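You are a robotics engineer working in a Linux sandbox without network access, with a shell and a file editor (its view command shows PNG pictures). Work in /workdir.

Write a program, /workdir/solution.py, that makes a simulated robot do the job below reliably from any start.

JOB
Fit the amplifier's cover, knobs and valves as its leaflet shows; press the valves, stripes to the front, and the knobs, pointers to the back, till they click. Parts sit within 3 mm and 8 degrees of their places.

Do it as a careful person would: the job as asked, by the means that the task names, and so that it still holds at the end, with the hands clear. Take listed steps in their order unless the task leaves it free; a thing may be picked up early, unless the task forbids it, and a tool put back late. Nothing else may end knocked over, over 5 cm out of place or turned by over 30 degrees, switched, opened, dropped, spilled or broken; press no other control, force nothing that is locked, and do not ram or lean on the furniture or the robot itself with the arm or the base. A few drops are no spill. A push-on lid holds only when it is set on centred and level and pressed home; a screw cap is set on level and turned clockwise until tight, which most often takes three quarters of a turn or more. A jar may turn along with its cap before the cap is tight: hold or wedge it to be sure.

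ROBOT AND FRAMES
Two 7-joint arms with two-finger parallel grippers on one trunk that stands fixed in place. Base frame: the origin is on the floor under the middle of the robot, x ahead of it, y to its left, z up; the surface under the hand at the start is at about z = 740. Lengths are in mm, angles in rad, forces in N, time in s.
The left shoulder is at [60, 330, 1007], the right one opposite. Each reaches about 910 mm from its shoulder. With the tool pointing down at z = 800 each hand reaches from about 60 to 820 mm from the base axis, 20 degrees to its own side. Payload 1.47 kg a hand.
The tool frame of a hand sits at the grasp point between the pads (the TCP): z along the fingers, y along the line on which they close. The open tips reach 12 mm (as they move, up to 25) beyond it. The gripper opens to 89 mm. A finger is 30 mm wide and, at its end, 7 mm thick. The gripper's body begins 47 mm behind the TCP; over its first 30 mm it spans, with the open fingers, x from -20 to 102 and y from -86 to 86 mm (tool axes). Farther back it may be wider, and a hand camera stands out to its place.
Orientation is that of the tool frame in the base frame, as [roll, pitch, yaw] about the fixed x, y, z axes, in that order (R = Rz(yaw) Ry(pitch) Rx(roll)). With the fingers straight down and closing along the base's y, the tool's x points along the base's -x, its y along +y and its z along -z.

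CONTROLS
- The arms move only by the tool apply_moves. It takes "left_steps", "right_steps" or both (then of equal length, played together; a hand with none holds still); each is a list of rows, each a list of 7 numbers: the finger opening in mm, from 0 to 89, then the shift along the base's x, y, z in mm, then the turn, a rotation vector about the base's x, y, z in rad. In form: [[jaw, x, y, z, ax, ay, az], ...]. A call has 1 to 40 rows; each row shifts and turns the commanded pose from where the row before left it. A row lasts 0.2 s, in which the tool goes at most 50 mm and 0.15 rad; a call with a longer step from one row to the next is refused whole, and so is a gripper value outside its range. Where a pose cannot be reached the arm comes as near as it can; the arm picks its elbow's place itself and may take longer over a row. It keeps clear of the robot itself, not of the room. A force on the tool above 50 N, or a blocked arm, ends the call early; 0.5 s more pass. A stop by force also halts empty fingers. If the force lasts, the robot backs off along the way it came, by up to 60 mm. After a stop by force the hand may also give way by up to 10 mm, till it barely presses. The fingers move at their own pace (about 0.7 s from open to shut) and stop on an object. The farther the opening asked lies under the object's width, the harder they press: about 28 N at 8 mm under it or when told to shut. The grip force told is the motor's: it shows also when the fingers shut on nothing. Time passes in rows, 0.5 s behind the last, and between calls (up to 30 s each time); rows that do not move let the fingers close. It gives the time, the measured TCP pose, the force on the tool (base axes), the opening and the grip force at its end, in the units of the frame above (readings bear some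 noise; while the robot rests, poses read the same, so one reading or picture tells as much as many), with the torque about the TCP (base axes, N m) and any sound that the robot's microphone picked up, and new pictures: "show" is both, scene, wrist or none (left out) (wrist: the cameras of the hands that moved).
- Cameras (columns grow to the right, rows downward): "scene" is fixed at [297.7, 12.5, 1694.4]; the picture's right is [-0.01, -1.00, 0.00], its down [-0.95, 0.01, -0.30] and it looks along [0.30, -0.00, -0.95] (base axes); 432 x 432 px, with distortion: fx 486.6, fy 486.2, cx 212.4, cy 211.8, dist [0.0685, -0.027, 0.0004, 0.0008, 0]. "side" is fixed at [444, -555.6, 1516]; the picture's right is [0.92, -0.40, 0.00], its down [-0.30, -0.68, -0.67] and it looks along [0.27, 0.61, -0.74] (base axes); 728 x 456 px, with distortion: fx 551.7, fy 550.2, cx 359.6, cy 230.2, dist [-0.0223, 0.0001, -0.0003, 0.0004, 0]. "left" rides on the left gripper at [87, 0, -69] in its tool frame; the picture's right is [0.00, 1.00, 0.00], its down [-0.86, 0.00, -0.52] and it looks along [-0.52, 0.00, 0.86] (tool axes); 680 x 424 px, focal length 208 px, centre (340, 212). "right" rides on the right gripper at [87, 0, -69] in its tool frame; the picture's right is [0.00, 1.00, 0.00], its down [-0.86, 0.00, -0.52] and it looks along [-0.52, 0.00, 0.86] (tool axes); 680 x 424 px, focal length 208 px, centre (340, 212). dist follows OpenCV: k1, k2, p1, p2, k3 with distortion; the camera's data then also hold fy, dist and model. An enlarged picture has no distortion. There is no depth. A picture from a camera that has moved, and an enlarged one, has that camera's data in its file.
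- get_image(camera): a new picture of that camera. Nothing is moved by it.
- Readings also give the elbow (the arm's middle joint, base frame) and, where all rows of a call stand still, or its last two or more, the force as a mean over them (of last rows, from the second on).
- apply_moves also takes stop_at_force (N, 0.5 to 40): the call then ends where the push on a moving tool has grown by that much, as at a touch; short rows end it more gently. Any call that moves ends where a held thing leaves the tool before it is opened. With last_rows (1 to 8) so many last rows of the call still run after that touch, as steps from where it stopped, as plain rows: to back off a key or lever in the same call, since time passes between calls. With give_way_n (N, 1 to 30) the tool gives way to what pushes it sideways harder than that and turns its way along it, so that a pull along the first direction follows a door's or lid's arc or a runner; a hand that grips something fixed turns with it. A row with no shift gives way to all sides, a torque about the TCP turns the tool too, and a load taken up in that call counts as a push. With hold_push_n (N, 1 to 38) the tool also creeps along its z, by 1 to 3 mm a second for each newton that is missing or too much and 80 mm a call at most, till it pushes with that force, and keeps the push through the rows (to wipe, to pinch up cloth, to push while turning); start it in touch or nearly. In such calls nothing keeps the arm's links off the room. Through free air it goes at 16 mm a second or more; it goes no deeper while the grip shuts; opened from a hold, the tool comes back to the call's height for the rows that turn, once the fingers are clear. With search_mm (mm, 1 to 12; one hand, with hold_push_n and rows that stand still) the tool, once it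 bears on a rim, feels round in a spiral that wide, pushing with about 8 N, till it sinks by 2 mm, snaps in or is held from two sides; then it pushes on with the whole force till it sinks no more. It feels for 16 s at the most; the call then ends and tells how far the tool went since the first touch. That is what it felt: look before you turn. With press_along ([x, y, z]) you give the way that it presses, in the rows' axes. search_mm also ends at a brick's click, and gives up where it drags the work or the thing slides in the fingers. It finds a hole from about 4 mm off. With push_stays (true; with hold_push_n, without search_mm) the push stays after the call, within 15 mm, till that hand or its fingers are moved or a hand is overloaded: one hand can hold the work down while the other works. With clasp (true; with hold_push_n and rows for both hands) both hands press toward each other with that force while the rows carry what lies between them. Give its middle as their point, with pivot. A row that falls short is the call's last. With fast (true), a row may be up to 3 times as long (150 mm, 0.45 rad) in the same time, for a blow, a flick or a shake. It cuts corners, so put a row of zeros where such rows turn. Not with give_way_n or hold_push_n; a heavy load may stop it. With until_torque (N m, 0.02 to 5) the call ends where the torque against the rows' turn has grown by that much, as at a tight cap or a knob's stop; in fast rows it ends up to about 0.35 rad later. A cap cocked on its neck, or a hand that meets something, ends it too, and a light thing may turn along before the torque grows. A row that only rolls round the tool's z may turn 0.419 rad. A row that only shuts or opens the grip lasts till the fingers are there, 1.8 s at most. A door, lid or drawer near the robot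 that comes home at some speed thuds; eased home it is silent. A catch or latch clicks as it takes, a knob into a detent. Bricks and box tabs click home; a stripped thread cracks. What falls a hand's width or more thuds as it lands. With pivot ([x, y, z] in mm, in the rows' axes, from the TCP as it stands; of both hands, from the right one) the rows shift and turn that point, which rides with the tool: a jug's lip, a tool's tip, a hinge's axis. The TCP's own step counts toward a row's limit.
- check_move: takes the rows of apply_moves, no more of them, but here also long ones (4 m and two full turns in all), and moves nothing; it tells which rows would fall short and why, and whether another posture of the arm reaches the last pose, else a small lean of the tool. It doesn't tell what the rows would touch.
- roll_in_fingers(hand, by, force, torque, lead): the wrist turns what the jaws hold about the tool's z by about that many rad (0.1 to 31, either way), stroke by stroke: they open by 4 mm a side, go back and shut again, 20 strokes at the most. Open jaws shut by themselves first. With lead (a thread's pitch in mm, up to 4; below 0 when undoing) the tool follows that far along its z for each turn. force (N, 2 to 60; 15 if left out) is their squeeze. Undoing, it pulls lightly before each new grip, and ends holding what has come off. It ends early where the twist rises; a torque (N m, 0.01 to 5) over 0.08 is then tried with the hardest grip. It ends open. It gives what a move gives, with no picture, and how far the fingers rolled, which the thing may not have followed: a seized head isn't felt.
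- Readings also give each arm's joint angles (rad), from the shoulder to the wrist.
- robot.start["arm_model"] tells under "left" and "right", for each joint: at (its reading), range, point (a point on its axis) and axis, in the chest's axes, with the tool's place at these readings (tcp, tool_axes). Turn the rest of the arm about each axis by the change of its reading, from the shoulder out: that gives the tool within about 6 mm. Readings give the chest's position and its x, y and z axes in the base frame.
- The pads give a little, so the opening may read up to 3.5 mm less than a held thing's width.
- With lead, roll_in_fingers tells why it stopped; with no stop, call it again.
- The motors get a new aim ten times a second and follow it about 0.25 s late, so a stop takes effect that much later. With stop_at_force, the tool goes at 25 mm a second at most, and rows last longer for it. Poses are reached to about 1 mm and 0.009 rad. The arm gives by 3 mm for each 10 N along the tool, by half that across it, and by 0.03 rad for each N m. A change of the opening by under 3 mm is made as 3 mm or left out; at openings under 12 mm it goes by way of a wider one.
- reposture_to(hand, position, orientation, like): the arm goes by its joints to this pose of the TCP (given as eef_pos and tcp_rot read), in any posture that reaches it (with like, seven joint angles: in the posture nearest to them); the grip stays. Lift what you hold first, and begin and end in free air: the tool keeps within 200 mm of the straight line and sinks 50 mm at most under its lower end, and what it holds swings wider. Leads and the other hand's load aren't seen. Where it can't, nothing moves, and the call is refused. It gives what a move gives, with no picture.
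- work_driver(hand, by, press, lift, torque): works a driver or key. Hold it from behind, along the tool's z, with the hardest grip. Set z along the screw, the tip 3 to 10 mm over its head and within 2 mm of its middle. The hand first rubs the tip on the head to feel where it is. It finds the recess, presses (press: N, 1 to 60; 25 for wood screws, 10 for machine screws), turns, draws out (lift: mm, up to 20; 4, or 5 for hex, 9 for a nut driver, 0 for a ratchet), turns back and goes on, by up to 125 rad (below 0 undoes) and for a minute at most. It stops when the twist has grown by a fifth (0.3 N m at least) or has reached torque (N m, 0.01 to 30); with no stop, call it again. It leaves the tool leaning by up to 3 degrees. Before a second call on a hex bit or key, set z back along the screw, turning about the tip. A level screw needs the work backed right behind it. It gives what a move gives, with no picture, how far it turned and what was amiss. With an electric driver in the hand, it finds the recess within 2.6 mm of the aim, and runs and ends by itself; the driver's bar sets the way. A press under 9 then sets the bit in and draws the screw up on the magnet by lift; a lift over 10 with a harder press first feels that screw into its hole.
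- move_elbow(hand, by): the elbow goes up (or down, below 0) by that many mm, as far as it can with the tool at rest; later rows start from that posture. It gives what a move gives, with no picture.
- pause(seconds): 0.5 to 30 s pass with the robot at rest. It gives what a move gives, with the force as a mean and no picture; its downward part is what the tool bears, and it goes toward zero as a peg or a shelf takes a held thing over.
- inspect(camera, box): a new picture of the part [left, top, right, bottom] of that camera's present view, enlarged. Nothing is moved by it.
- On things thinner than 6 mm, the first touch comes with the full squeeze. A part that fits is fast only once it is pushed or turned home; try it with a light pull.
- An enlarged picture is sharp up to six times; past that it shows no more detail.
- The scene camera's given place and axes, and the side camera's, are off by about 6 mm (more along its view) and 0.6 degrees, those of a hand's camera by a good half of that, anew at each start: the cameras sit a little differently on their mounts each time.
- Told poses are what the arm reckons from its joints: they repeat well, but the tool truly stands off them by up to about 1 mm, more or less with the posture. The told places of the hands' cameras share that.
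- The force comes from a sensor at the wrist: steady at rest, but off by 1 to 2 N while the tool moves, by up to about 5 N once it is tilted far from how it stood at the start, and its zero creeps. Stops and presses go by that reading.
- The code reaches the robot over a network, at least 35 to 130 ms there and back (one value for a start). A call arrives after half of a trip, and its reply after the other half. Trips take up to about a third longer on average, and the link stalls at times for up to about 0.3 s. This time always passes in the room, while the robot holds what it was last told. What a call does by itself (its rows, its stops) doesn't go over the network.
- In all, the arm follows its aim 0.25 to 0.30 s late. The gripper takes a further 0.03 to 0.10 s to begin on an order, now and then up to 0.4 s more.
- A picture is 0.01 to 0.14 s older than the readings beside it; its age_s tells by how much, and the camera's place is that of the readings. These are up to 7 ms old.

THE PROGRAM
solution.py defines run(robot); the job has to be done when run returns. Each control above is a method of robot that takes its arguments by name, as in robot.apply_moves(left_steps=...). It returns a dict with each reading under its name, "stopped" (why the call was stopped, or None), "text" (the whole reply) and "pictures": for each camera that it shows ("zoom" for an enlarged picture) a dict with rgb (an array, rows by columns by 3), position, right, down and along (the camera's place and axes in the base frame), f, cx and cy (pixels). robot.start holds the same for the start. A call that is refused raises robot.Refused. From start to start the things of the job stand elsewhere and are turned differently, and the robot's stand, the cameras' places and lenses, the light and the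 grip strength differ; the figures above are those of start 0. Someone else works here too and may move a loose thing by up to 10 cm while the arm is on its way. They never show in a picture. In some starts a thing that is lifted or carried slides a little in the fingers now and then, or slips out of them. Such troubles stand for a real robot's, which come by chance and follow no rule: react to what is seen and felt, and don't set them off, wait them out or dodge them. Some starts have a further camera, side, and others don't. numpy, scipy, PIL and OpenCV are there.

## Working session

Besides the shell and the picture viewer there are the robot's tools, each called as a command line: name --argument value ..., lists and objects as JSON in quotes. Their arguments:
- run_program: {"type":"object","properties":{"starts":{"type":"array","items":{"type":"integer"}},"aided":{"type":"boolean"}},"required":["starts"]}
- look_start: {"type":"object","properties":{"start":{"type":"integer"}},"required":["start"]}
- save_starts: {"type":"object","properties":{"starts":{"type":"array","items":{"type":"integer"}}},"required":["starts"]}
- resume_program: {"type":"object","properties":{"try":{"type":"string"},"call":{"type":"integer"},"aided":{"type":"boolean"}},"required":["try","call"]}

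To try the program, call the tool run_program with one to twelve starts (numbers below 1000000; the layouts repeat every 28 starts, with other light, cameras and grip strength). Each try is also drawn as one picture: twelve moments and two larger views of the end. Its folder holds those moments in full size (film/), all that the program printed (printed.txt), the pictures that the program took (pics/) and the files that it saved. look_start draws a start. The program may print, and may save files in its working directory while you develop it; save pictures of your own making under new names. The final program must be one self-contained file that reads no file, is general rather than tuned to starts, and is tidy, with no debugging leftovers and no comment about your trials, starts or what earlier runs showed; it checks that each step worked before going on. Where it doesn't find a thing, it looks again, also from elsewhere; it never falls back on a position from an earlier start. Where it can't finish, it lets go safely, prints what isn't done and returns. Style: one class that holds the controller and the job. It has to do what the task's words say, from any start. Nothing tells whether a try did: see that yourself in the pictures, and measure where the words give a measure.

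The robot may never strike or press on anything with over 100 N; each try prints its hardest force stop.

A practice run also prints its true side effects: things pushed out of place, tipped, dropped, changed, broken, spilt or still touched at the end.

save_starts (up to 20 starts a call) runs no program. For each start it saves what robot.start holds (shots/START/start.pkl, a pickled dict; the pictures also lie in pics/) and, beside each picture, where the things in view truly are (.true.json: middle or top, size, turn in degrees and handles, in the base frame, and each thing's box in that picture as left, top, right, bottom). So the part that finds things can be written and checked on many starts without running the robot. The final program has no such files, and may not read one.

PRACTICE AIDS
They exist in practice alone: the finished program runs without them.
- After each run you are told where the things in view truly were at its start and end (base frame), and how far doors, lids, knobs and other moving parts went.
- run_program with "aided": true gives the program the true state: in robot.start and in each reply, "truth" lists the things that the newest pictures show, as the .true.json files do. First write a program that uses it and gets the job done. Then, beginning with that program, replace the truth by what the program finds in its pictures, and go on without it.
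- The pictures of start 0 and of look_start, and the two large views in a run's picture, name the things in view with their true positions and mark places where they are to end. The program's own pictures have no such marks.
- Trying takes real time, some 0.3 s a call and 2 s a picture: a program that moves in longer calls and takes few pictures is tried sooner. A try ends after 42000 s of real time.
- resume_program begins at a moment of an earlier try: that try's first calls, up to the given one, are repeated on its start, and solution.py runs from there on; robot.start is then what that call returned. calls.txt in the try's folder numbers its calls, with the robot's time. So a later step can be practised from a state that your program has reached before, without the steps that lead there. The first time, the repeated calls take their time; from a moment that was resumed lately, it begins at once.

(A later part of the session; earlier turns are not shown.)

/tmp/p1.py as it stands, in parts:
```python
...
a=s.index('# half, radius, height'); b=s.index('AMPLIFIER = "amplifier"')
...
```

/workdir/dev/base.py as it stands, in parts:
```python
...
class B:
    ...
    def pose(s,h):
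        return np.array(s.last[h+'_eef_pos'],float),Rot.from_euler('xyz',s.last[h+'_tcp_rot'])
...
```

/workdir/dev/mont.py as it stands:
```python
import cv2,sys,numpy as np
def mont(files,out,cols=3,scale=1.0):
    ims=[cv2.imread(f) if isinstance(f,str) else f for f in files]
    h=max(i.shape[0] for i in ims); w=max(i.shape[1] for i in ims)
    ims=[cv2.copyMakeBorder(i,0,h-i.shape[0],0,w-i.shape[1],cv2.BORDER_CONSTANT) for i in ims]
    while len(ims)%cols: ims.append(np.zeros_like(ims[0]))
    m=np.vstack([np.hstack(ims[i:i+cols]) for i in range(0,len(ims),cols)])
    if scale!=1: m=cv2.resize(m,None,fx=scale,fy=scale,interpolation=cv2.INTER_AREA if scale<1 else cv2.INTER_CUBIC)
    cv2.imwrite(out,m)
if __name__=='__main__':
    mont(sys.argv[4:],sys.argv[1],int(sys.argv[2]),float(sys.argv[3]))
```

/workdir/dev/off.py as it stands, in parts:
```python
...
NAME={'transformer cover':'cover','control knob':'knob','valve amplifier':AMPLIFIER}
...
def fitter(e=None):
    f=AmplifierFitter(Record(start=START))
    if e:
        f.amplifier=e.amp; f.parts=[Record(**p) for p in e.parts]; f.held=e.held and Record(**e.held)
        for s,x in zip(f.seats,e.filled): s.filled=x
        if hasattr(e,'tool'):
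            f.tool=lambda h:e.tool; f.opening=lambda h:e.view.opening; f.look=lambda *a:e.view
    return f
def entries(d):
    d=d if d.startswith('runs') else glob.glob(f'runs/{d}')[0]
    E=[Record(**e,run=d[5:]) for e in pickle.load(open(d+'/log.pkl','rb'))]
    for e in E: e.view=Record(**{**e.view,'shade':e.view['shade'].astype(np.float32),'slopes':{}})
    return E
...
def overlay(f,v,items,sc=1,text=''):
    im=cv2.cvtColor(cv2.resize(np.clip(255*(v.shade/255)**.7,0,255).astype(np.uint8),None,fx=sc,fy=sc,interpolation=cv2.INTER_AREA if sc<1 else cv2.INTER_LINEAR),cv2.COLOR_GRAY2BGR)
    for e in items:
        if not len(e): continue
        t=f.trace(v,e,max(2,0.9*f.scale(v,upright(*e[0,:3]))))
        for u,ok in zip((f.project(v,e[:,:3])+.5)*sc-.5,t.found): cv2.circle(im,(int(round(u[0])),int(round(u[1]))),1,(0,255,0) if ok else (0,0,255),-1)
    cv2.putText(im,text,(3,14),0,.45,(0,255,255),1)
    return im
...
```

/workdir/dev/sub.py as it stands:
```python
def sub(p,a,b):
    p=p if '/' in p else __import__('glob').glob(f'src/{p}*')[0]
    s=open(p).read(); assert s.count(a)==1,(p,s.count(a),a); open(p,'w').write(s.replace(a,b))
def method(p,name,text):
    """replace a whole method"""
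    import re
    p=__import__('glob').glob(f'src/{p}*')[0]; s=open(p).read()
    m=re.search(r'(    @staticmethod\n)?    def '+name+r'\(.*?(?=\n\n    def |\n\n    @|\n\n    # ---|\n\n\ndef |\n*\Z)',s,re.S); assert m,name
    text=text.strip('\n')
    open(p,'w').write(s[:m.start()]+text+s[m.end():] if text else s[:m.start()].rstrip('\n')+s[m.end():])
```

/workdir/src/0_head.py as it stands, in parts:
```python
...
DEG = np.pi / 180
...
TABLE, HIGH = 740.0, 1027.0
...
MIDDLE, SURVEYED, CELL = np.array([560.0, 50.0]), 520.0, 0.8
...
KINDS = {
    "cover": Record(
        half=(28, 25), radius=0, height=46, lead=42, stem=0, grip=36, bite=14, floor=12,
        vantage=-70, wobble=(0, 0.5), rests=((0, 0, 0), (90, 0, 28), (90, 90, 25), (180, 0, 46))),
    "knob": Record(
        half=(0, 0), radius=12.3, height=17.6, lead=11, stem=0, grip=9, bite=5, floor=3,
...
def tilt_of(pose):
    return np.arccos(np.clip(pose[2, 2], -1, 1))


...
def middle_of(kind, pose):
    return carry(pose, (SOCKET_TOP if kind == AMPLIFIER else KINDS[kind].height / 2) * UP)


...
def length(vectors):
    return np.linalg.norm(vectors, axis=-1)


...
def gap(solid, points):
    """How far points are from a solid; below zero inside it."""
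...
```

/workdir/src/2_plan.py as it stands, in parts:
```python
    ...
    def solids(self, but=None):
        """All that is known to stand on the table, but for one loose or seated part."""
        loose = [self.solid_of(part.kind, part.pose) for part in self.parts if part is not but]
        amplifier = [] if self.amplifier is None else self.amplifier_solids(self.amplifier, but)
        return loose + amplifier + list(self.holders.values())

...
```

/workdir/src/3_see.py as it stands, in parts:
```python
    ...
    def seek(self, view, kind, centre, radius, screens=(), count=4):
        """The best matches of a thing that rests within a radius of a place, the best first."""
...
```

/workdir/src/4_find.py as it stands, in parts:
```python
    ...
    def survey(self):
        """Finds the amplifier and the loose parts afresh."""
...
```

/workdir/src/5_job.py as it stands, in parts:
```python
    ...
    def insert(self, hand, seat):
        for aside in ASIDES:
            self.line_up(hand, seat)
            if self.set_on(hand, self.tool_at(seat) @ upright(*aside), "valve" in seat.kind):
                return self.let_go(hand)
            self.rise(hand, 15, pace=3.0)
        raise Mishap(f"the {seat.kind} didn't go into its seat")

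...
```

```bash
cd /workdir && cat > /tmp/p4.py <<'EOF'
import sys; sys.path.insert(0,'dev')
from sub import *
method('4','change_at','''
    def darkened_places(self):
        """Where something dark has come to lie on the table since the first survey."""
        view = self.overview
        change = cv2.GaussianBlur(np.log((self.first_overview.shade + 10) / (view.shade + 10)), (0, 0), 9)
        peaks = np.argwhere((change == cv2.dilate(change, np.ones((61, 61)))) & (change > 0.12))
        places = view.pose[:2, 3] + (peaks - view.centre[::-1]) * CELL
        return [place for place in np.c_[places, np.full(len(places), TABLE + 14)] if self.free(place)]

    def free(self, point):
        return all(gap(solid, point) > 8 for solid in self.solids())
''')
EOF
python3 /tmp/p4.py; cat > dev/t_fall5.py <<'EOF'
exec(open('dev/off.py').read())
for d in sorted(glob.glob('runs/029_*')+glob.glob('runs/028_start11[46]')+glob.glob('runs/025_start105')):
    E=entries(d); tops=[e for e in E if not hasattr(e,'hand')]; e=tops[-1]
    f=fitter(e); f.parts=[]; f.dropped={k:np.eye(4) for k in KINDS}; f.first_overview=tops[0].view; f.overview=e.view
    print(d)
    for p in f.darkened_places():
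        t=min(e.truth,key=lambda t:length((p-t['centre'])[:2])); k=NAME.get(t['name'],t['name']); dist=length((p-t['centre'])[:2])
        if k in KINDS and dist<45:
            m=f.seek(e.view,k,p,30)[0]
            print('   ',p[:2].round(),k,t['tilt'],round(dist),'->',round(tilt_of(m.pose)/DEG),round(length((middle_of(k,m.pose)-t['centre'])[:2])),f'q{m.quality:.2f}')
        else: print('   ',p[:2].round(),'nothing',[round(f.seek(e.view,k,p,30)[0].quality,2).item() for k in ('cover','knob','small valve')])
EOF
python3 dev/t_fall5.py
```

```text
runs/025_start105
    [  40. -202.] nothing [0.2, 0.26, 0.19]
    [40. 87.] nothing [0.22, 0.4, 0.31]
    [  62. -241.] nothing [0.2, 0.24, 0.19]
    [  90. -304.] nothing [0.2, 0.3, 0.22]
    [118. 141.] nothing [0.24, 0.38, 0.28]
    [ 160. -441.] nothing [0.32, 0.34, 0.37]
    [166. 178.] nothing [0.21, 0.62, 0.31]
    [169. -34.] nothing [0.29, 0.34, 0.42]
    [ 170. -270.] nothing [0.3, 0.33, 0.18]
    [ 170. -189.] nothing [0.3, 0.34, 0.18]
    [183.  91.] nothing [0.31, 0.5, 0.45]
    [ 232. -470.] nothing [0.22, 0.36, 0.24]
    [ 232. -399.] nothing [0.25, 0.36, 0.27]
    [ 232. -292.] nothing [0.24, 0.36, 0.23]
    [ 232. -171.] nothing [0.24, 0.36, 0.24]
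    [232. 108.] nothing [0.32, 0.58, 0.37]
    [232. 227.] nothing [0.31, 0.42, 0.28]
    [ 233. -113.] nothing [0.24, 0.36, 0.22]
    [233. -39.] nothing [0.29, 0.37, 0.36]
    [233. 195.] nothing [0.38, 0.42, 0.34]
    [305. 284.] nothing [0.29, 0.36, 0.38]
    [460. 171.] large valve 0 11 -> 0 2 q0.60
    [479. 412.] nothing [0.22, 0.36, 0.31]
    [ 507. -154.] small valve 0 3 -> 0 2 q0.89
    [ 514. -470.] nothing [0.34, 0.36, 0.35]
    [536. 454.] nothing [0.24, 0.36, 0.28]
    [540. 159.] rectifier valve 0 4 -> 0 2 q0.78
    [ 542. -345.] nothing [0.36, 0.5, 0.45]
    [ 562. -443.] nothing [0.34, 0.42, 0.48]
    [ 565. -159.] small valve 0 3 -> 0 2 q0.92
    [591. 496.] nothing [0.24, 0.38, 0.28]
    [ 606. -305.] nothing [0.45, 0.38, 0.55]
    [ 608. -440.] nothing [0.36, 0.48, 0.48]
    [621. 150.] large valve 0 3 -> 0 1 q0.77
    [ 648. -305.] nothing [0.42, 0.33, 0.55]
    [ 653. -437.] nothing [0.37, 0.48, 0.53]
    [ 683. -297.] nothing [0.41, 0.33, 0.49]
    [ 699. -434.] nothing [0.37, 0.38, 0.51]
    [ 788. -470.] nothing [0.08, 0.18, 0.18]
    [ 789. -403.] nothing [0.2, 0.2, 0.18]
    [ 789. -344.] nothing [0.22, 0.2, 0.18]
    [ 789. -280.] nothing [0.24, 0.32, 0.33]
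    [ 790. -212.] nothing [0.23, 0.33, 0.26]
    [ 790. -157.] nothing [0.27, 0.22, 0.15]
    [790. -89.] nothing [0.19, 0.18, 0.17]
    [790. 100.] nothing [0.22, 0.2, 0.17]
    [791. 181.] nothing [0.31, 0.2, 0.38]
    [791. 216.] nothing [0.29, 0.39, 0.32]
    [827. 152.] nothing [0.56, 0.42, 0.5]
    [830.  67.] nothing [0.41, 0.41, 0.54]
    [ 835. -453.] nothing [0.27, 0.46, 0.4]
    [ 836. -325.] nothing [0.46, 0.38, 0.32]
    [837. -88.] nothing [0.37, 0.24, 0.2]
    [ 838. -153.] nothing [0.33, 0.43, 0.45]
    [ 840. -197.] nothing [0.32, 0.23, 0.26]
    [ 878. -299.] nothing [0.46, 0.4, 0.26]
    [ 885. -204.] nothing [0.39, 0.38, 0.4]
    [ 893. -409.] nothing [0.36, 0.58, 0.45]
    [903.  98.] nothing [0.45, 0.41, 0.37]
    [ 905. -470.] nothing [0.25, 0.31, 0.33]
    [906.   7.] nothing [0.46, 0.44, 0.41]
    [918. 254.] nothing [0.29, 0.36, 0.38]
    [ 930. -218.] nothing [0.48, 0.56, 0.46]
    [ 930. -118.] nothing [0.36, 0.5, 0.36]
    [ 958. -321.] nothing [0.36, 0.4, 0.19]
    [964. 156.] nothing [0.56, 0.35, 0.47]
    [965.  68.] nothing [0.3, 0.48, 0.4]
    [969. -47.] nothing [0.32, 0.48, 0.4]
    [ 980. -199.] nothing [0.36, 0.48, 0.33]
    [ 986. -415.] nothing [0.37, 0.38, 0.42]
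    [ 990. -455.] nothing [0.25, 0.42, 0.44]
    [1021.  114.] nothing [0.39, 0.32, 0.45]
    [1022. -276.] nothing [0.42, 0.56, 0.45]
    [1027.  153.] nothing [0.36, 0.36, 0.51]
    [1041. -339.] nothing [0.29, 0.38, 0.42]
    [1046.  -64.] nothing [0.32, 0.44, 0.44]
    [1050.   56.] nothing [0.39, 0.6, 0.45]
    [1058. -188.] nothing [0.36, 0.44, 0.44]
    [1063. -102.] nothing [0.49, 0.44, 0.4]
    [1079. -470.] nothing [0.25, 0.27, 0.32]
    [1079. -279.] nothing [0.41, 0.42, 0.4]
    [1079. -136.] nothing [0.37, 0.38, 0.35]
    [1079.  -13.] nothing [0.29, 0.46, 0.32]
    [1079.   95.] nothing [0.36, 0.33, 0.38]
runs/028_start114
    [ 110. -284.] nothing [0.19, 0.28, 0.24]
    [123. 325.] nothing [0.32, 0.36, 0.31]
    [ 168. -280.] nothing [0.27, 0.36, 0.46]
    [229. 302.] nothing [0.2, 0.46, 0.23]
    [369. 204.] large valve 0 30 -> 0 0 q0.81
    [374. 303.] nothing [0.24, 0.43, 0.22]
    [404. -88.] small valve 0 16 -> 0 2 q0.82
    [423. 569.] nothing [0.18, 0.3, 0.17]
    [436. 304.] nothing [0.34, 0.36, 0.36]
    [444.  92.] nothing [0.38, 0.44, 0.29]
    [ 454. -302.] nothing [0.32, 0.41, 0.31]
    [ 454. -236.] nothing [0.36, 0.42, 0.32]
    [ 455. -351.] nothing [0.37, 0.42, 0.22]
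    [457. 228.] rectifier valve 0 12 -> 0 1 q0.85
    [ 458. -418.] nothing [0.37, 0.42, 0.37]
    [472. -88.] small valve 0 7 -> 0 1 q0.88
    [479. 304.] nothing [0.34, 0.44, 0.38]
    [ 491. -340.] nothing [0.38, 0.64, 0.46]
    [ 498. -179.] nothing [0.36, 0.34, 0.18]
    [517. 569.] nothing [0.2, 0.18, 0.13]
    [530. 242.] large valve 0 12 -> 0 1 q0.78
    [ 534. -244.] nothing [0.42, 0.42, 0.49]
    [ 551. -141.] knob 0 9 -> 0 2 q0.88
    [558. 304.] nothing [0.25, 0.45, 0.32]
    [ 562. -391.] nothing [0.44, 0.44, 0.42]
    [ 578. -244.] nothing [0.36, 0.38, 0.54]
    [593. 305.] nothing [0.29, 0.38, 0.26]
    [ 599. -153.] knob 0 8 -> 0 2 q1.00
    [ 601. -391.] nothing [0.36, 0.59, 0.44]
    [ 622. -244.] nothing [0.44, 0.37, 0.53]
    [634. 305.] nothing [0.31, 0.44, 0.31]
    [669. 500.] nothing [0.22, 0.18, 0.2]
    [ 675. -278.] nothing [0.3, 0.48, 0.41]
    [ 677. -436.] nothing [0.37, 0.45, 0.42]
    [692.  -0.] cover 90 29 -> 90 2 q0.87
    [726. 475.] nothing [0.24, 0.18, 0.29]
    [ 733. -177.] nothing [0.19, 0.36, 0.21]
    [746. 305.] nothing [0.31, 0.4, 0.24]
    [790. 305.] nothing [0.29, 0.41, 0.32]
    [ 790. -189.] nothing [0.37, 0.54, 0.32]
    [ 818. -249.] nothing [0.39, 0.44, 0.32]
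    [821. 136.] nothing [0.53, 0.36, 0.4]
    [822.  31.] nothing [0.42, 0.38, 0.5]
    [830. 428.] nothing [0.27, 0.29, 0.31]
    [ 832. -151.] nothing [0.36, 0.3, 0.4]
    [834. -74.] nothing [0.46, 0.46, 0.41]
    [ 839. -404.] nothing [0.36, 0.46, 0.38]
    [857.  63.] nothing [0.54, 0.35, 0.4]
    [863. 137.] nothing [0.45, 0.4, 0.41]
    [864.  28.] nothing [0.44, 0.34, 0.5]
    [866. 306.] nothing [0.25, 0.44, 0.25]
    [ 869. -200.] nothing [0.42, 0.5, 0.37]
    [ 875. -164.] nothing [0.48, 0.48, 0.45]
    [878. -81.] nothing [0.46, 0.4, 0.41]
    [896. -32.] nothing [0.38, 0.42, 0.51]
    [ 903. -470.] nothing [0.32, 0.38, 0.27]
    [919. 215.] nothing [0.36, 0.38, 0.36]
    [920. 102.] nothing [0.56, 0.44, 0.51]
    [921.  15.] nothing [0.36, 0.55, 0.56]
    [926. 384.] nothing [0.17, 0.34, 0.29]
    [ 941. -387.] nothing [0.29, 0.44, 0.35]
    [962. 306.] nothing [0.25, 0.44, 0.31]
    [ 963. -212.] nothing [0.47, 0.54, 0.42]
    [965.  20.] nothing [0.41, 0.57, 0.38]
    [967. 360.] nothing [0.25, 0.34, 0.32]
    [972. -97.] nothing [0.45, 0.48, 0.38]
    [976. 136.] nothing [0.46, 0.4, 0.45]
    [ 999. -304.] nothing [0.31, 0.4, 0.31]
    [1014.  -32.] nothing [0.43, 0.4, 0.36]
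    [1030.  160.] nothing [0.42, 0.4, 0.45]
    [1030. -231.] nothing [0.32, 0.4, 0.41]
    [1033.  -89.] nothing [0.31, 0.42, 0.44]
    [1037.   35.] nothing [0.32, 0.62, 0.36]
    [1046.  324.] nothing [0.21, 0.2, 0.22]
    [1050. -178.] nothing [0.34, 0.48, 0.5]
    [1058.  256.] nothing [0.36, 0.3, 0.49]
    [1079.  312.] nothing [0.34, 0.18, 0.32]
runs/028_start116
    [203. 272.] nothing [0.46, 0.27, 0.42]
    [205. 328.] nothing [0.31, 0.24, 0.38]
    [246. 344.] nothing [0.22, 0.22, 0.12]
    [254.  26.] nothing [0.62, 0.25, 0.38]
    [265. -28.] nothing [0.64, 0.23, 0.41]
    [278. -88.] nothing [0.46, 0.25, 0.38]
    [ 290. -149.] nothing [0.46, 0.25, 0.41]
    [ 300. -192.] nothing [0.46, 0.25, 0.41]
    [303. 365.] nothing [0.2, 0.22, 0.13]
    [ 310. -242.] nothing [0.46, 0.24, 0.4]
    [ 317. -272.] nothing [0.46, 0.25, 0.38]
    [ 356. -370.] nothing [0.22, 0.23, 0.38]
    [388. 397.] nothing [0.2, 0.25, 0.15]
    [ 450. -366.] nothing [0.2, 0.22, 0.13]
    [ 462. -100.] knob 0 13 -> 0 2 q1.00
    [470. 429.] nothing [0.2, 0.24, 0.17]
    [484.  48.] cover 90 20 -> 90 1 q0.90
    [510. 249.] nothing [0.3, 0.4, 0.27]
    [516. 447.] nothing [0.2, 0.22, 0.17]
    [ 553. -264.] nothing [0.36, 0.44, 0.23]
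    [565. 465.] nothing [0.2, 0.24, 0.17]
    [ 604. -360.] nothing [0.41, 0.39, 0.38]
    [608. 183.] large valve 0 16 -> 0 2 q0.86
    [ 614. -264.] knob 0 34 -> 0 1 q0.95
    [618. 249.] nothing [0.22, 0.28, 0.18]
    [ 634. -233.] knob 0 11 -> 0 1 q0.95
    [640. 493.] nothing [0.2, 0.22, 0.15]
    [ 650. -358.] nothing [0.32, 0.32, 0.38]
    [669. 249.] nothing [0.2, 0.3, 0.17]
    [690. 512.] nothing [0.32, 0.26, 0.22]
    [ 697. -356.] nothing [0.36, 0.32, 0.4]
    [ 697. -264.] nothing [0.34, 0.32, 0.21]
    [697. 418.] nothing [0.47, 0.28, 0.41]
    [730. 251.] nothing [0.29, 0.27, 0.17]
    [ 740. -353.] nothing [0.24, 0.33, 0.42]
    [ 746. -264.] nothing [0.34, 0.34, 0.21]
    [ 830. -349.] nothing [0.44, 0.22, 0.35]
    [836. 569.] nothing [0.41, 0.28, 0.41]
    [ 844. -177.] nothing [0.33, 0.48, 0.36]
    [ 848. -140.] nothing [0.64, 0.34, 0.59]
    [ 850. -104.] nothing [0.64, 0.44, 0.59]
    [851.  46.] nothing [0.47, 0.42, 0.54]
    [854. -60.] nothing [0.52, 0.44, 0.46]
    [860. 143.] nothing [0.39, 0.38, 0.49]
    [874.   0.] nothing [0.38, 0.31, 0.53]
    [ 889. -146.] nothing [0.64, 0.44, 0.64]
    [892.  75.] nothing [0.34, 0.35, 0.44]
    [902. 164.] nothing [0.37, 0.39, 0.42]
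    [ 906. -344.] nothing [0.29, 0.46, 0.26]
    [ 953. -168.] nothing [0.38, 0.47, 0.31]
    [958.  32.] nothing [0.46, 0.52, 0.53]
    [968. 144.] nothing [0.32, 0.52, 0.36]
    [974. 231.] nothing [0.25, 0.4, 0.33]
    [ 985. -187.] nothing [0.42, 0.43, 0.42]
    [ 995. -153.] nothing [0.66, 0.36, 0.48]
    [1006.  -72.] nothing [0.5, 0.4, 0.48]
    [1007. -121.] nothing [0.69, 0.36, 0.49]
    [1009.   46.] nothing [0.44, 0.42, 0.51]
    [1020.  281.] nothing [0.29, 0.42, 0.31]
    [1023.   87.] nothing [0.34, 0.3, 0.33]
    [1029.  163.] nothing [0.47, 0.36, 0.4]
    [1032.   -0.] nothing [0.39, 0.59, 0.47]
    [1039. -172.] nothing [0.42, 0.4, 0.48]
    [1042. -335.] nothing [0.22, 0.2, 0.28]
    [1045.  211.] nothing [0.36, 0.4, 0.36]
    [1050. -206.] nothing [0.37, 0.31, 0.46]
    [1055.  240.] nothing [0.29, 0.36, 0.29]
    [1063.   -9.] nothing [0.37, 0.48, 0.33]
    [1065.  -51.] nothing [0.39, 0.33, 0.35]
    [1079. -335.] nothing [0.24, 0.22, 0.28]
    [1079. -152.] nothing [0.37, 0.36, 0.32]
    [1079.   64.] nothing [0.34, 0.32, 0.33]
    [1079.  569.] nothing [0.14, 0.14, 0.28]
runs/029_start106
    [176. 248.] nothing [0.25, 0.3, 0.28]
    [211. 245.] nothing [0.24, 0.28, 0.31]
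    [225. 298.] nothing [0.19, 0.16, 0.16]
    [255. 266.] nothing [0.25, 0.26, 0.31]
    [290. 338.] nothing [0.19, 0.32, 0.26]
    [298. 398.] nothing [0.18, 0.28, 0.23]
    [299. 214.] nothing [0.06, 0.06, 0.1]
    [300. 252.] nothing [0.25, 0.26, 0.22]
    [329. 125.] nothing [0.0, 0.0, 0.0]
    [351. 200.] nothing [0.01, 0.0, 0.1]
    [373. 407.] nothing [0.12, 0.18, 0.15]
    [380.  69.] nothing [0.0, 0.0, 0.0]
    [381. 323.] nothing [0.05, 0.14, 0.09]
    [427. 383.] nothing [0.17, 0.21, 0.18]
    [435. 291.] nothing [0.33, 0.2, 0.21]
    [448. 529.] nothing [0.32, 0.36, 0.36]
    [471. 450.] nothing [0.19, 0.18, 0.29]
    [ 477. -214.] knob 98 3 -> 180 7 q0.48
    [480. 562.] nothing [0.32, 0.46, 0.33]
    [491. 332.] nothing [0.06, 0.2, 0.21]
    [517. -67.] small valve 92 6 -> 92 11 q0.50
    [530. 544.] nothing [0.16, 0.44, 0.38]
    [539. 357.] nothing [0.0, 0.06, 0.05]
    [544. 398.] nothing [0.04, 0.18, 0.13]
    [ 562. -151.] nothing [0.55, 0.45, 0.54]
    [566. 267.] nothing [0.24, 0.27, 0.22]
    [588. 575.] nothing [0.05, 0.18, 0.15]
    [591. 302.] nothing [0.2, 0.14, 0.24]
    [611. 485.] nothing [0.02, 0.06, 0.06]
    [ 619. -176.] small valve 119 9 -> 92 33 q0.49
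    [ 650. -255.] knob 0 15 -> 0 2 q0.66
    [663. 142.] large valve 34 19 -> 0 15 q0.47
    [671. 538.] nothing [0.07, 0.07, 0.09]
    [ 689. -207.] cover 0 29 -> 0 0 q0.85
    [691. 423.] nothing [0.05, 0.06, 0.08]
    [ 703. -169.] cover 0 26 -> 0 0 q0.85
    [767. 512.] nothing [0.24, 0.16, 0.18]
runs/029_start112
    [421. -70.] knob 180 2 -> 0 2 q1.00
    [488. 288.] nothing [0.34, 0.54, 0.38]
    [ 525. -149.] small valve 92 9 -> 92 3 q0.68
    [546. 198.] nothing [0.46, 0.47, 0.63]
    [ 585. -154.] nothing [0.4, 0.42, 0.37]
    [623. 184.] nothing [0.39, 0.38, 0.35]
    [631. -91.] small valve 92 13 -> 0 15 q0.39
    [ 647. -162.] nothing [0.35, 0.46, 0.38]
    [673.  22.] cover 0 26 -> 0 2 q0.66
    [ 699. -256.] knob 180 5 -> 98 11 q0.44
runs/029_start113
    [ 456. -153.] knob 0 6 -> 0 1 q1.00
    [ 493. -335.] small valve 92 15 -> 92 6 q0.60
    [ 513. -196.] small valve 92 12 -> 0 18 q0.55
    [ 540. -249.] nothing [0.41, 0.38, 0.33]
    [565.  38.] large valve 86 36 -> 86 40 q0.42
    [569.  95.] nothing [0.57, 0.56, 0.53]
    [ 601. -264.] nothing [0.32, 0.5, 0.38]
    [645.  88.] nothing [0.44, 0.46, 0.59]
    [ 659. -204.] knob 180 6 -> 98 19 q0.38
    [725. -58.] rectifier valve 91 14 -> 91 5 q0.54
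    [ 749. -259.] cover 90 21 -> 90 1 q0.77
    [ 806. -285.] cover 90 42 -> 90 1 q0.45
runs/029_start117
    [ 30. 331.] nothing [0.14, 0.16, 0.13]
    [301. 368.] nothing [0.12, 0.28, 0.24]
    [301. 455.] nothing [0.15, 0.28, 0.24]
    [337. 412.] nothing [0.14, 0.28, 0.31]
    [345. 466.] nothing [0.12, 0.24, 0.24]
    [354. 209.] nothing [0.08, 0.0, 0.03]
    [ 364. -191.] small valve 92 15 -> 92 4 q0.47
    [368.   8.] small valve 92 15 -> 92 4 q0.60
    [397. 332.] nothing [0.25, 0.34, 0.23]
    [398. 526.] nothing [0.21, 0.22, 0.23]
    [416. 377.] nothing [0.17, 0.27, 0.24]
    [422. 472.] nothing [0.14, 0.22, 0.29]
    [441. -98.] nothing [0.51, 0.56, 0.5]
    [453. 325.] nothing [0.25, 0.32, 0.23]
    [476. 460.] nothing [0.14, 0.32, 0.27]
    [482. 530.] nothing [0.15, 0.29, 0.27]
    [503. -98.] nothing [0.35, 0.49, 0.41]
    [517. 507.] nothing [0.11, 0.28, 0.28]
    [518. 384.] nothing [0.14, 0.36, 0.33]
    [526. 310.] nothing [0.25, 0.34, 0.26]
    [534. 414.] nothing [0.17, 0.34, 0.29]
    [557. 328.] nothing [0.25, 0.34, 0.26]
    [565. 258.] large valve 24 41 -> 86 26 q0.41
    [593. 536.] nothing [0.12, 0.23, 0.28]
    [ 601. -142.] knob 0 6 -> 0 2 q0.93
    [623. 437.] nothing [0.27, 0.2, 0.23]
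    [647. 316.] nothing [0.22, 0.28, 0.29]
    [664. 361.] nothing [0.21, 0.3, 0.24]
    [ 673. -238.] knob 180 10 -> 98 15 q0.44
    [674. 504.] nothing [0.49, 0.38, 0.47]
    [675. 422.] nothing [0.24, 0.31, 0.31]
    [677. 316.] nothing [0.29, 0.32, 0.24]
    [686.   2.] cover 90 13 -> 90 1 q0.83
    [694. 561.] nothing [0.47, 0.3, 0.35]
    [707. 450.] nothing [0.42, 0.38, 0.46]
    [718. 314.] nothing [0.27, 0.31, 0.26]
    [734. 561.] nothing [0.43, 0.27, 0.4]
    [741. 370.] nothing [0.22, 0.34, 0.31]
    [742.  -4.] nothing [0.74, 0.45, 0.54]
    [751. 318.] nothing [0.36, 0.34, 0.23]
    [772. 450.] nothing [0.49, 0.31, 0.33]
    [776. 416.] nothing [0.2, 0.16, 0.24]
    [830. 374.] nothing [0.24, 0.26, 0.23]
    [855. 561.] nothing [0.22, 0.28, 0.21]
    [868. 477.] nothing [0.23, 0.23, 0.28]
    [884. 387.] nothing [0.25, 0.32, 0.29]
    [918. 561.] nothing [0.21, 0.2, 0.22]
    [936. 523.] nothing [0.21, 0.32, 0.32]
    [944. 380.] nothing [0.25, 0.4, 0.33]
    [965. 470.] nothing [0.18, 0.16, 0.19]
    [1015.  414.] nothing [0.24, 0.32, 0.28]
runs/029_start119
    [335. 259.] nothing [0.32, 0.34, 0.4]
    [399. 409.] nothing [0.16, 0.22, 0.15]
    [407. 287.] nothing [0.27, 0.25, 0.24]
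    [413. 149.] nothing [0.18, 0.06, 0.19]
    [432. 347.] nothing [0.08, 0.16, 0.11]
    [480. 270.] nothing [0.25, 0.3, 0.19]
    [492. 414.] nothing [0.15, 0.2, 0.21]
    [493. 317.] nothing [0.05, 0.12, 0.1]
    [495. 195.] large valve 0 10 -> 86 19 q0.35
    [ 508. -121.] nothing [0.34, 0.41, 0.4]
    [ 533. -224.] nothing [0.41, 0.45, 0.4]
    [533. 465.] nothing [0.19, 0.48, 0.32]
    [553. 355.] nothing [0.05, 0.18, 0.15]
    [568. 283.] nothing [0.22, 0.26, 0.21]
    [569. -72.] nothing [0.33, 0.49, 0.35]
    [571. 199.] rectifier valve 0 11 -> 91 19 q0.29
    [ 572. -153.] small valve 0 12 -> 92 18 q0.55
    [ 633. -153.] small valve 0 14 -> 0 5 q0.35
    [635. 223.] large valve 0 27 -> 0 2 q0.88
    [673. 301.] nothing [0.22, 0.04, 0.08]
    [674. 477.] nothing [0.32, 0.12, 0.19]
    [681. 335.] nothing [0.1, 0.1, 0.15]
    [682. 226.] nothing [0.31, 0.34, 0.44]
    [717. 266.] nothing [0.24, 0.28, 0.21]
    [718.  16.] cover 0 26 -> 0 2 q0.97
    [720. 512.] nothing [0.44, 0.27, 0.32]
    [754. 270.] nothing [0.27, 0.32, 0.24]
    [754. 314.] nothing [0.19, 0.32, 0.24]
    [760. 548.] nothing [0.44, 0.22, 0.23]
    [773. 399.] nothing [0.47, 0.32, 0.41]
    [785. 271.] nothing [0.29, 0.33, 0.21]
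    [809. -84.] nothing [0.5, 0.4, 0.47]
    [821. 319.] nothing [0.2, 0.26, 0.21]
    [827. 567.] nothing [0.29, 0.34, 0.35]
    [843. 490.] nothing [0.37, 0.44, 0.33]
    [849. 443.] nothing [0.34, 0.32, 0.27]
    [861. 356.] nothing [0.24, 0.24, 0.19]
    [872. 567.] nothing [0.27, 0.4, 0.38]
    [878. 325.] nothing [0.24, 0.24, 0.19]
    [921. 407.] nothing [0.16, 0.1, 0.1]
    [928. 517.] nothing [0.2, 0.3, 0.41]
    [954. 465.] nothing [0.25, 0.22, 0.21]
    [960. 352.] nothing [0.27, 0.24, 0.22]
```

```bash
cd /workdir; cat > dev/t_fall1.py <<'EOF'
exec(open('dev/off.py').read())
f=fitter(); ims=[]
for s in (106,117,119):
    E=entries(f'029_start{s}'); tops=[e for e in E if not hasattr(e,'hand')]
    ims+= [overlay(f,e.view,[],.3,str(s)) for e in tops[-1:]]
mont(ims,'view/a.png',3)
EOF
python3 dev/t_fall1.py; sed -n '160,163p' runs/029_start119/calls.txt | cut -c1-150; grep -n "move_elbow\|reposture" runs/029_start1{06,17,19}/calls.txt | cut -c1-150; tail -4 runs/029_start119/log.txt | cut -c1-160
```

```text
160 343.6 s apply_moves
161 348.3 s apply_moves
162 348.5 s get_image
163 348.6 s inspect
runs/029_start106/calls.txt:3:3 7.0 s move_elbow
runs/029_start106/calls.txt:6:6 13.1 s move_elbow
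runs/029_start106/calls.txt:26:26 69.5 s move_elbow
runs/029_start117/calls.txt:3:3 6.8 s move_elbow
runs/029_start117/calls.txt:6:6 13.1 s move_elbow
runs/029_start117/calls.txt:106:106 236.7 s move_elbow
runs/029_start117/calls.txt:167:167 356.5 s move_elbow
runs/029_start117/calls.txt:200:200 405.3 s move_elbow
runs/029_start119/calls.txt:3:3 7.4 s move_elbow
runs/029_start119/calls.txt:6:6 13.6 s move_elbow
runs/029_start119/calls.txt:26:26 69.8 s move_elbow
runs/029_start119/calls.txt:145:145 311.7 s move_elbow
[141]   ! apply_moves None crash, thud
[150] spot right small valve True err [0.4 1.1 0.5] yaw 1.0 tilt 0/0 q0.86 
[152] grip   
[153] take right small valve w20.9 f28.1 lean0 side40 wind73 t332  
```

View /workdir/view/a.png

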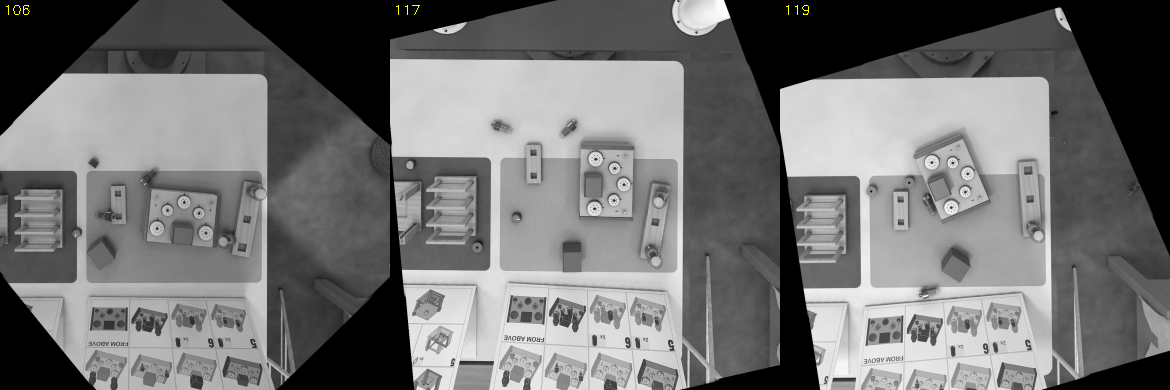

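```bash
cd /workdir && sed -i 's/tops\[-1:\]/tops[:1]/' dev/t_fall1.py && python3 dev/t_fall1.py; head -3 runs/029_start106/log.txt | cut -c1-200; head -3 runs/029_start119/log.txt | cut -c1-200
```

```text
[15] survey err [-5.  -5.5  0. ] yaw -0.4 tilt 0/0
     small valve err [-4.6 -5.8  0.5] yaw 38.0 tilt 0/0
     small valve err [-5.  -5.5  0.5] yaw 123.0 tilt 0/0
[15] survey err [5.9 1.7 0. ] yaw 0.3 tilt 0/0
     small valve err [6.9 2.9 0.5] yaw 40.0 tilt 0/0
     small valve err [6.9 2.2 0.5] yaw 125.0 tilt 0/0
```

View /workdir/view/a.png

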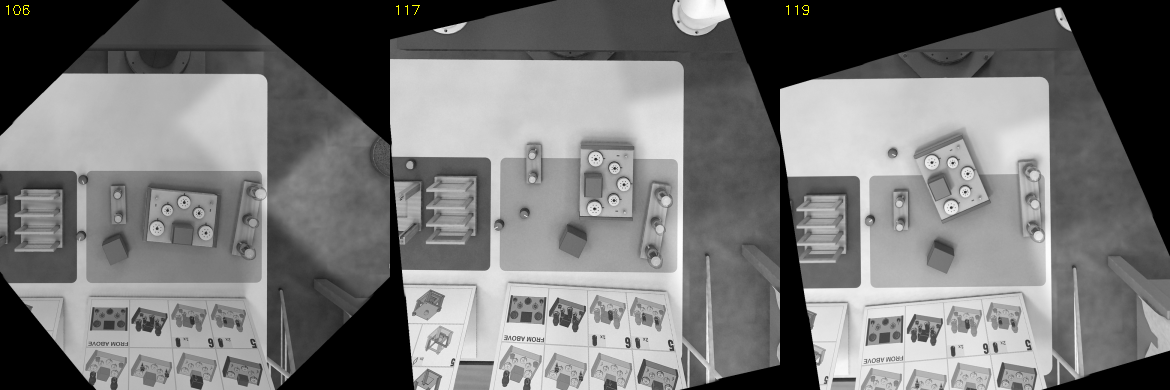

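```bash
cd /workdir && cat > /tmp/p4.py <<'EOF'
import sys; sys.path.insert(0,'dev')
from sub import *
method('4','darkened_places','''
    def darkened_places(self):
        """Where something dark has come to lie since the first survey, the plainest first."""
        view = self.overview
        change = np.log((self.first_overview.shade + 20) / (view.shade + 20))
        change = cv2.GaussianBlur(change, (0, 0), 9) - cv2.GaussianBlur(change, (0, 0), 45)
        peaks = (change == cv2.dilate(change, np.ones((61, 61)))) & (change > 0.08)
        cells = np.argwhere(peaks)[np.argsort(-change[peaks])] - view.centre[::-1]
        eye = view.pose[:3, 3]
        return [eye + np.append(cell / view.focal, -1) * (eye[2] - TABLE - 14) for cell in cells]
''')
EOF
python3 /tmp/p4.py; cat > dev/t_fall5.py <<'EOF'
exec(open('dev/off.py').read())
for d in sorted(glob.glob('runs/029_*')):
    E=entries(d); tops=[e for e in E if not hasattr(e,'hand')]; e=tops[-1]
    f=fitter(e); f.parts=[]; f.first_overview=tops[0].view; f.overview=e.view; out=[]
    for p in f.darkened_places()[:14]:
        t=min(e.truth,key=lambda t:length((p-t['centre'])[:2])); k=NAME.get(t['name'],t['name']); dist=length((p-t['centre'])[:2])
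        out.append(f"{k[:4]}{t['tilt']}:{dist:.0f}" if k in KINDS and dist<45 else '-')
    print(d[-3:],*out)
EOF
python3 dev/t_fall5.py
```

```text
106 knob98:4 smal92:6 smal119:11 larg34:20 cove0:28 cove0:32 knob0:17 - cove0:31 - - - -
112 knob180:1 cove0:31 - smal92:16 smal92:8 - knob180:14 - - -
113 cove90:26 smal92:14 knob0:7 smal92:10 rect91:11 cove90:38 larg86:39 - - - knob180:2 - -
117 smal92:16 smal92:14 cove90:24 knob0:13 larg24:32 knob180:21 - cove90:37 - - - -
119 - cove0:27 - - - - larg0:7 - smal0:9 rect0:7 smal0:10 -
```

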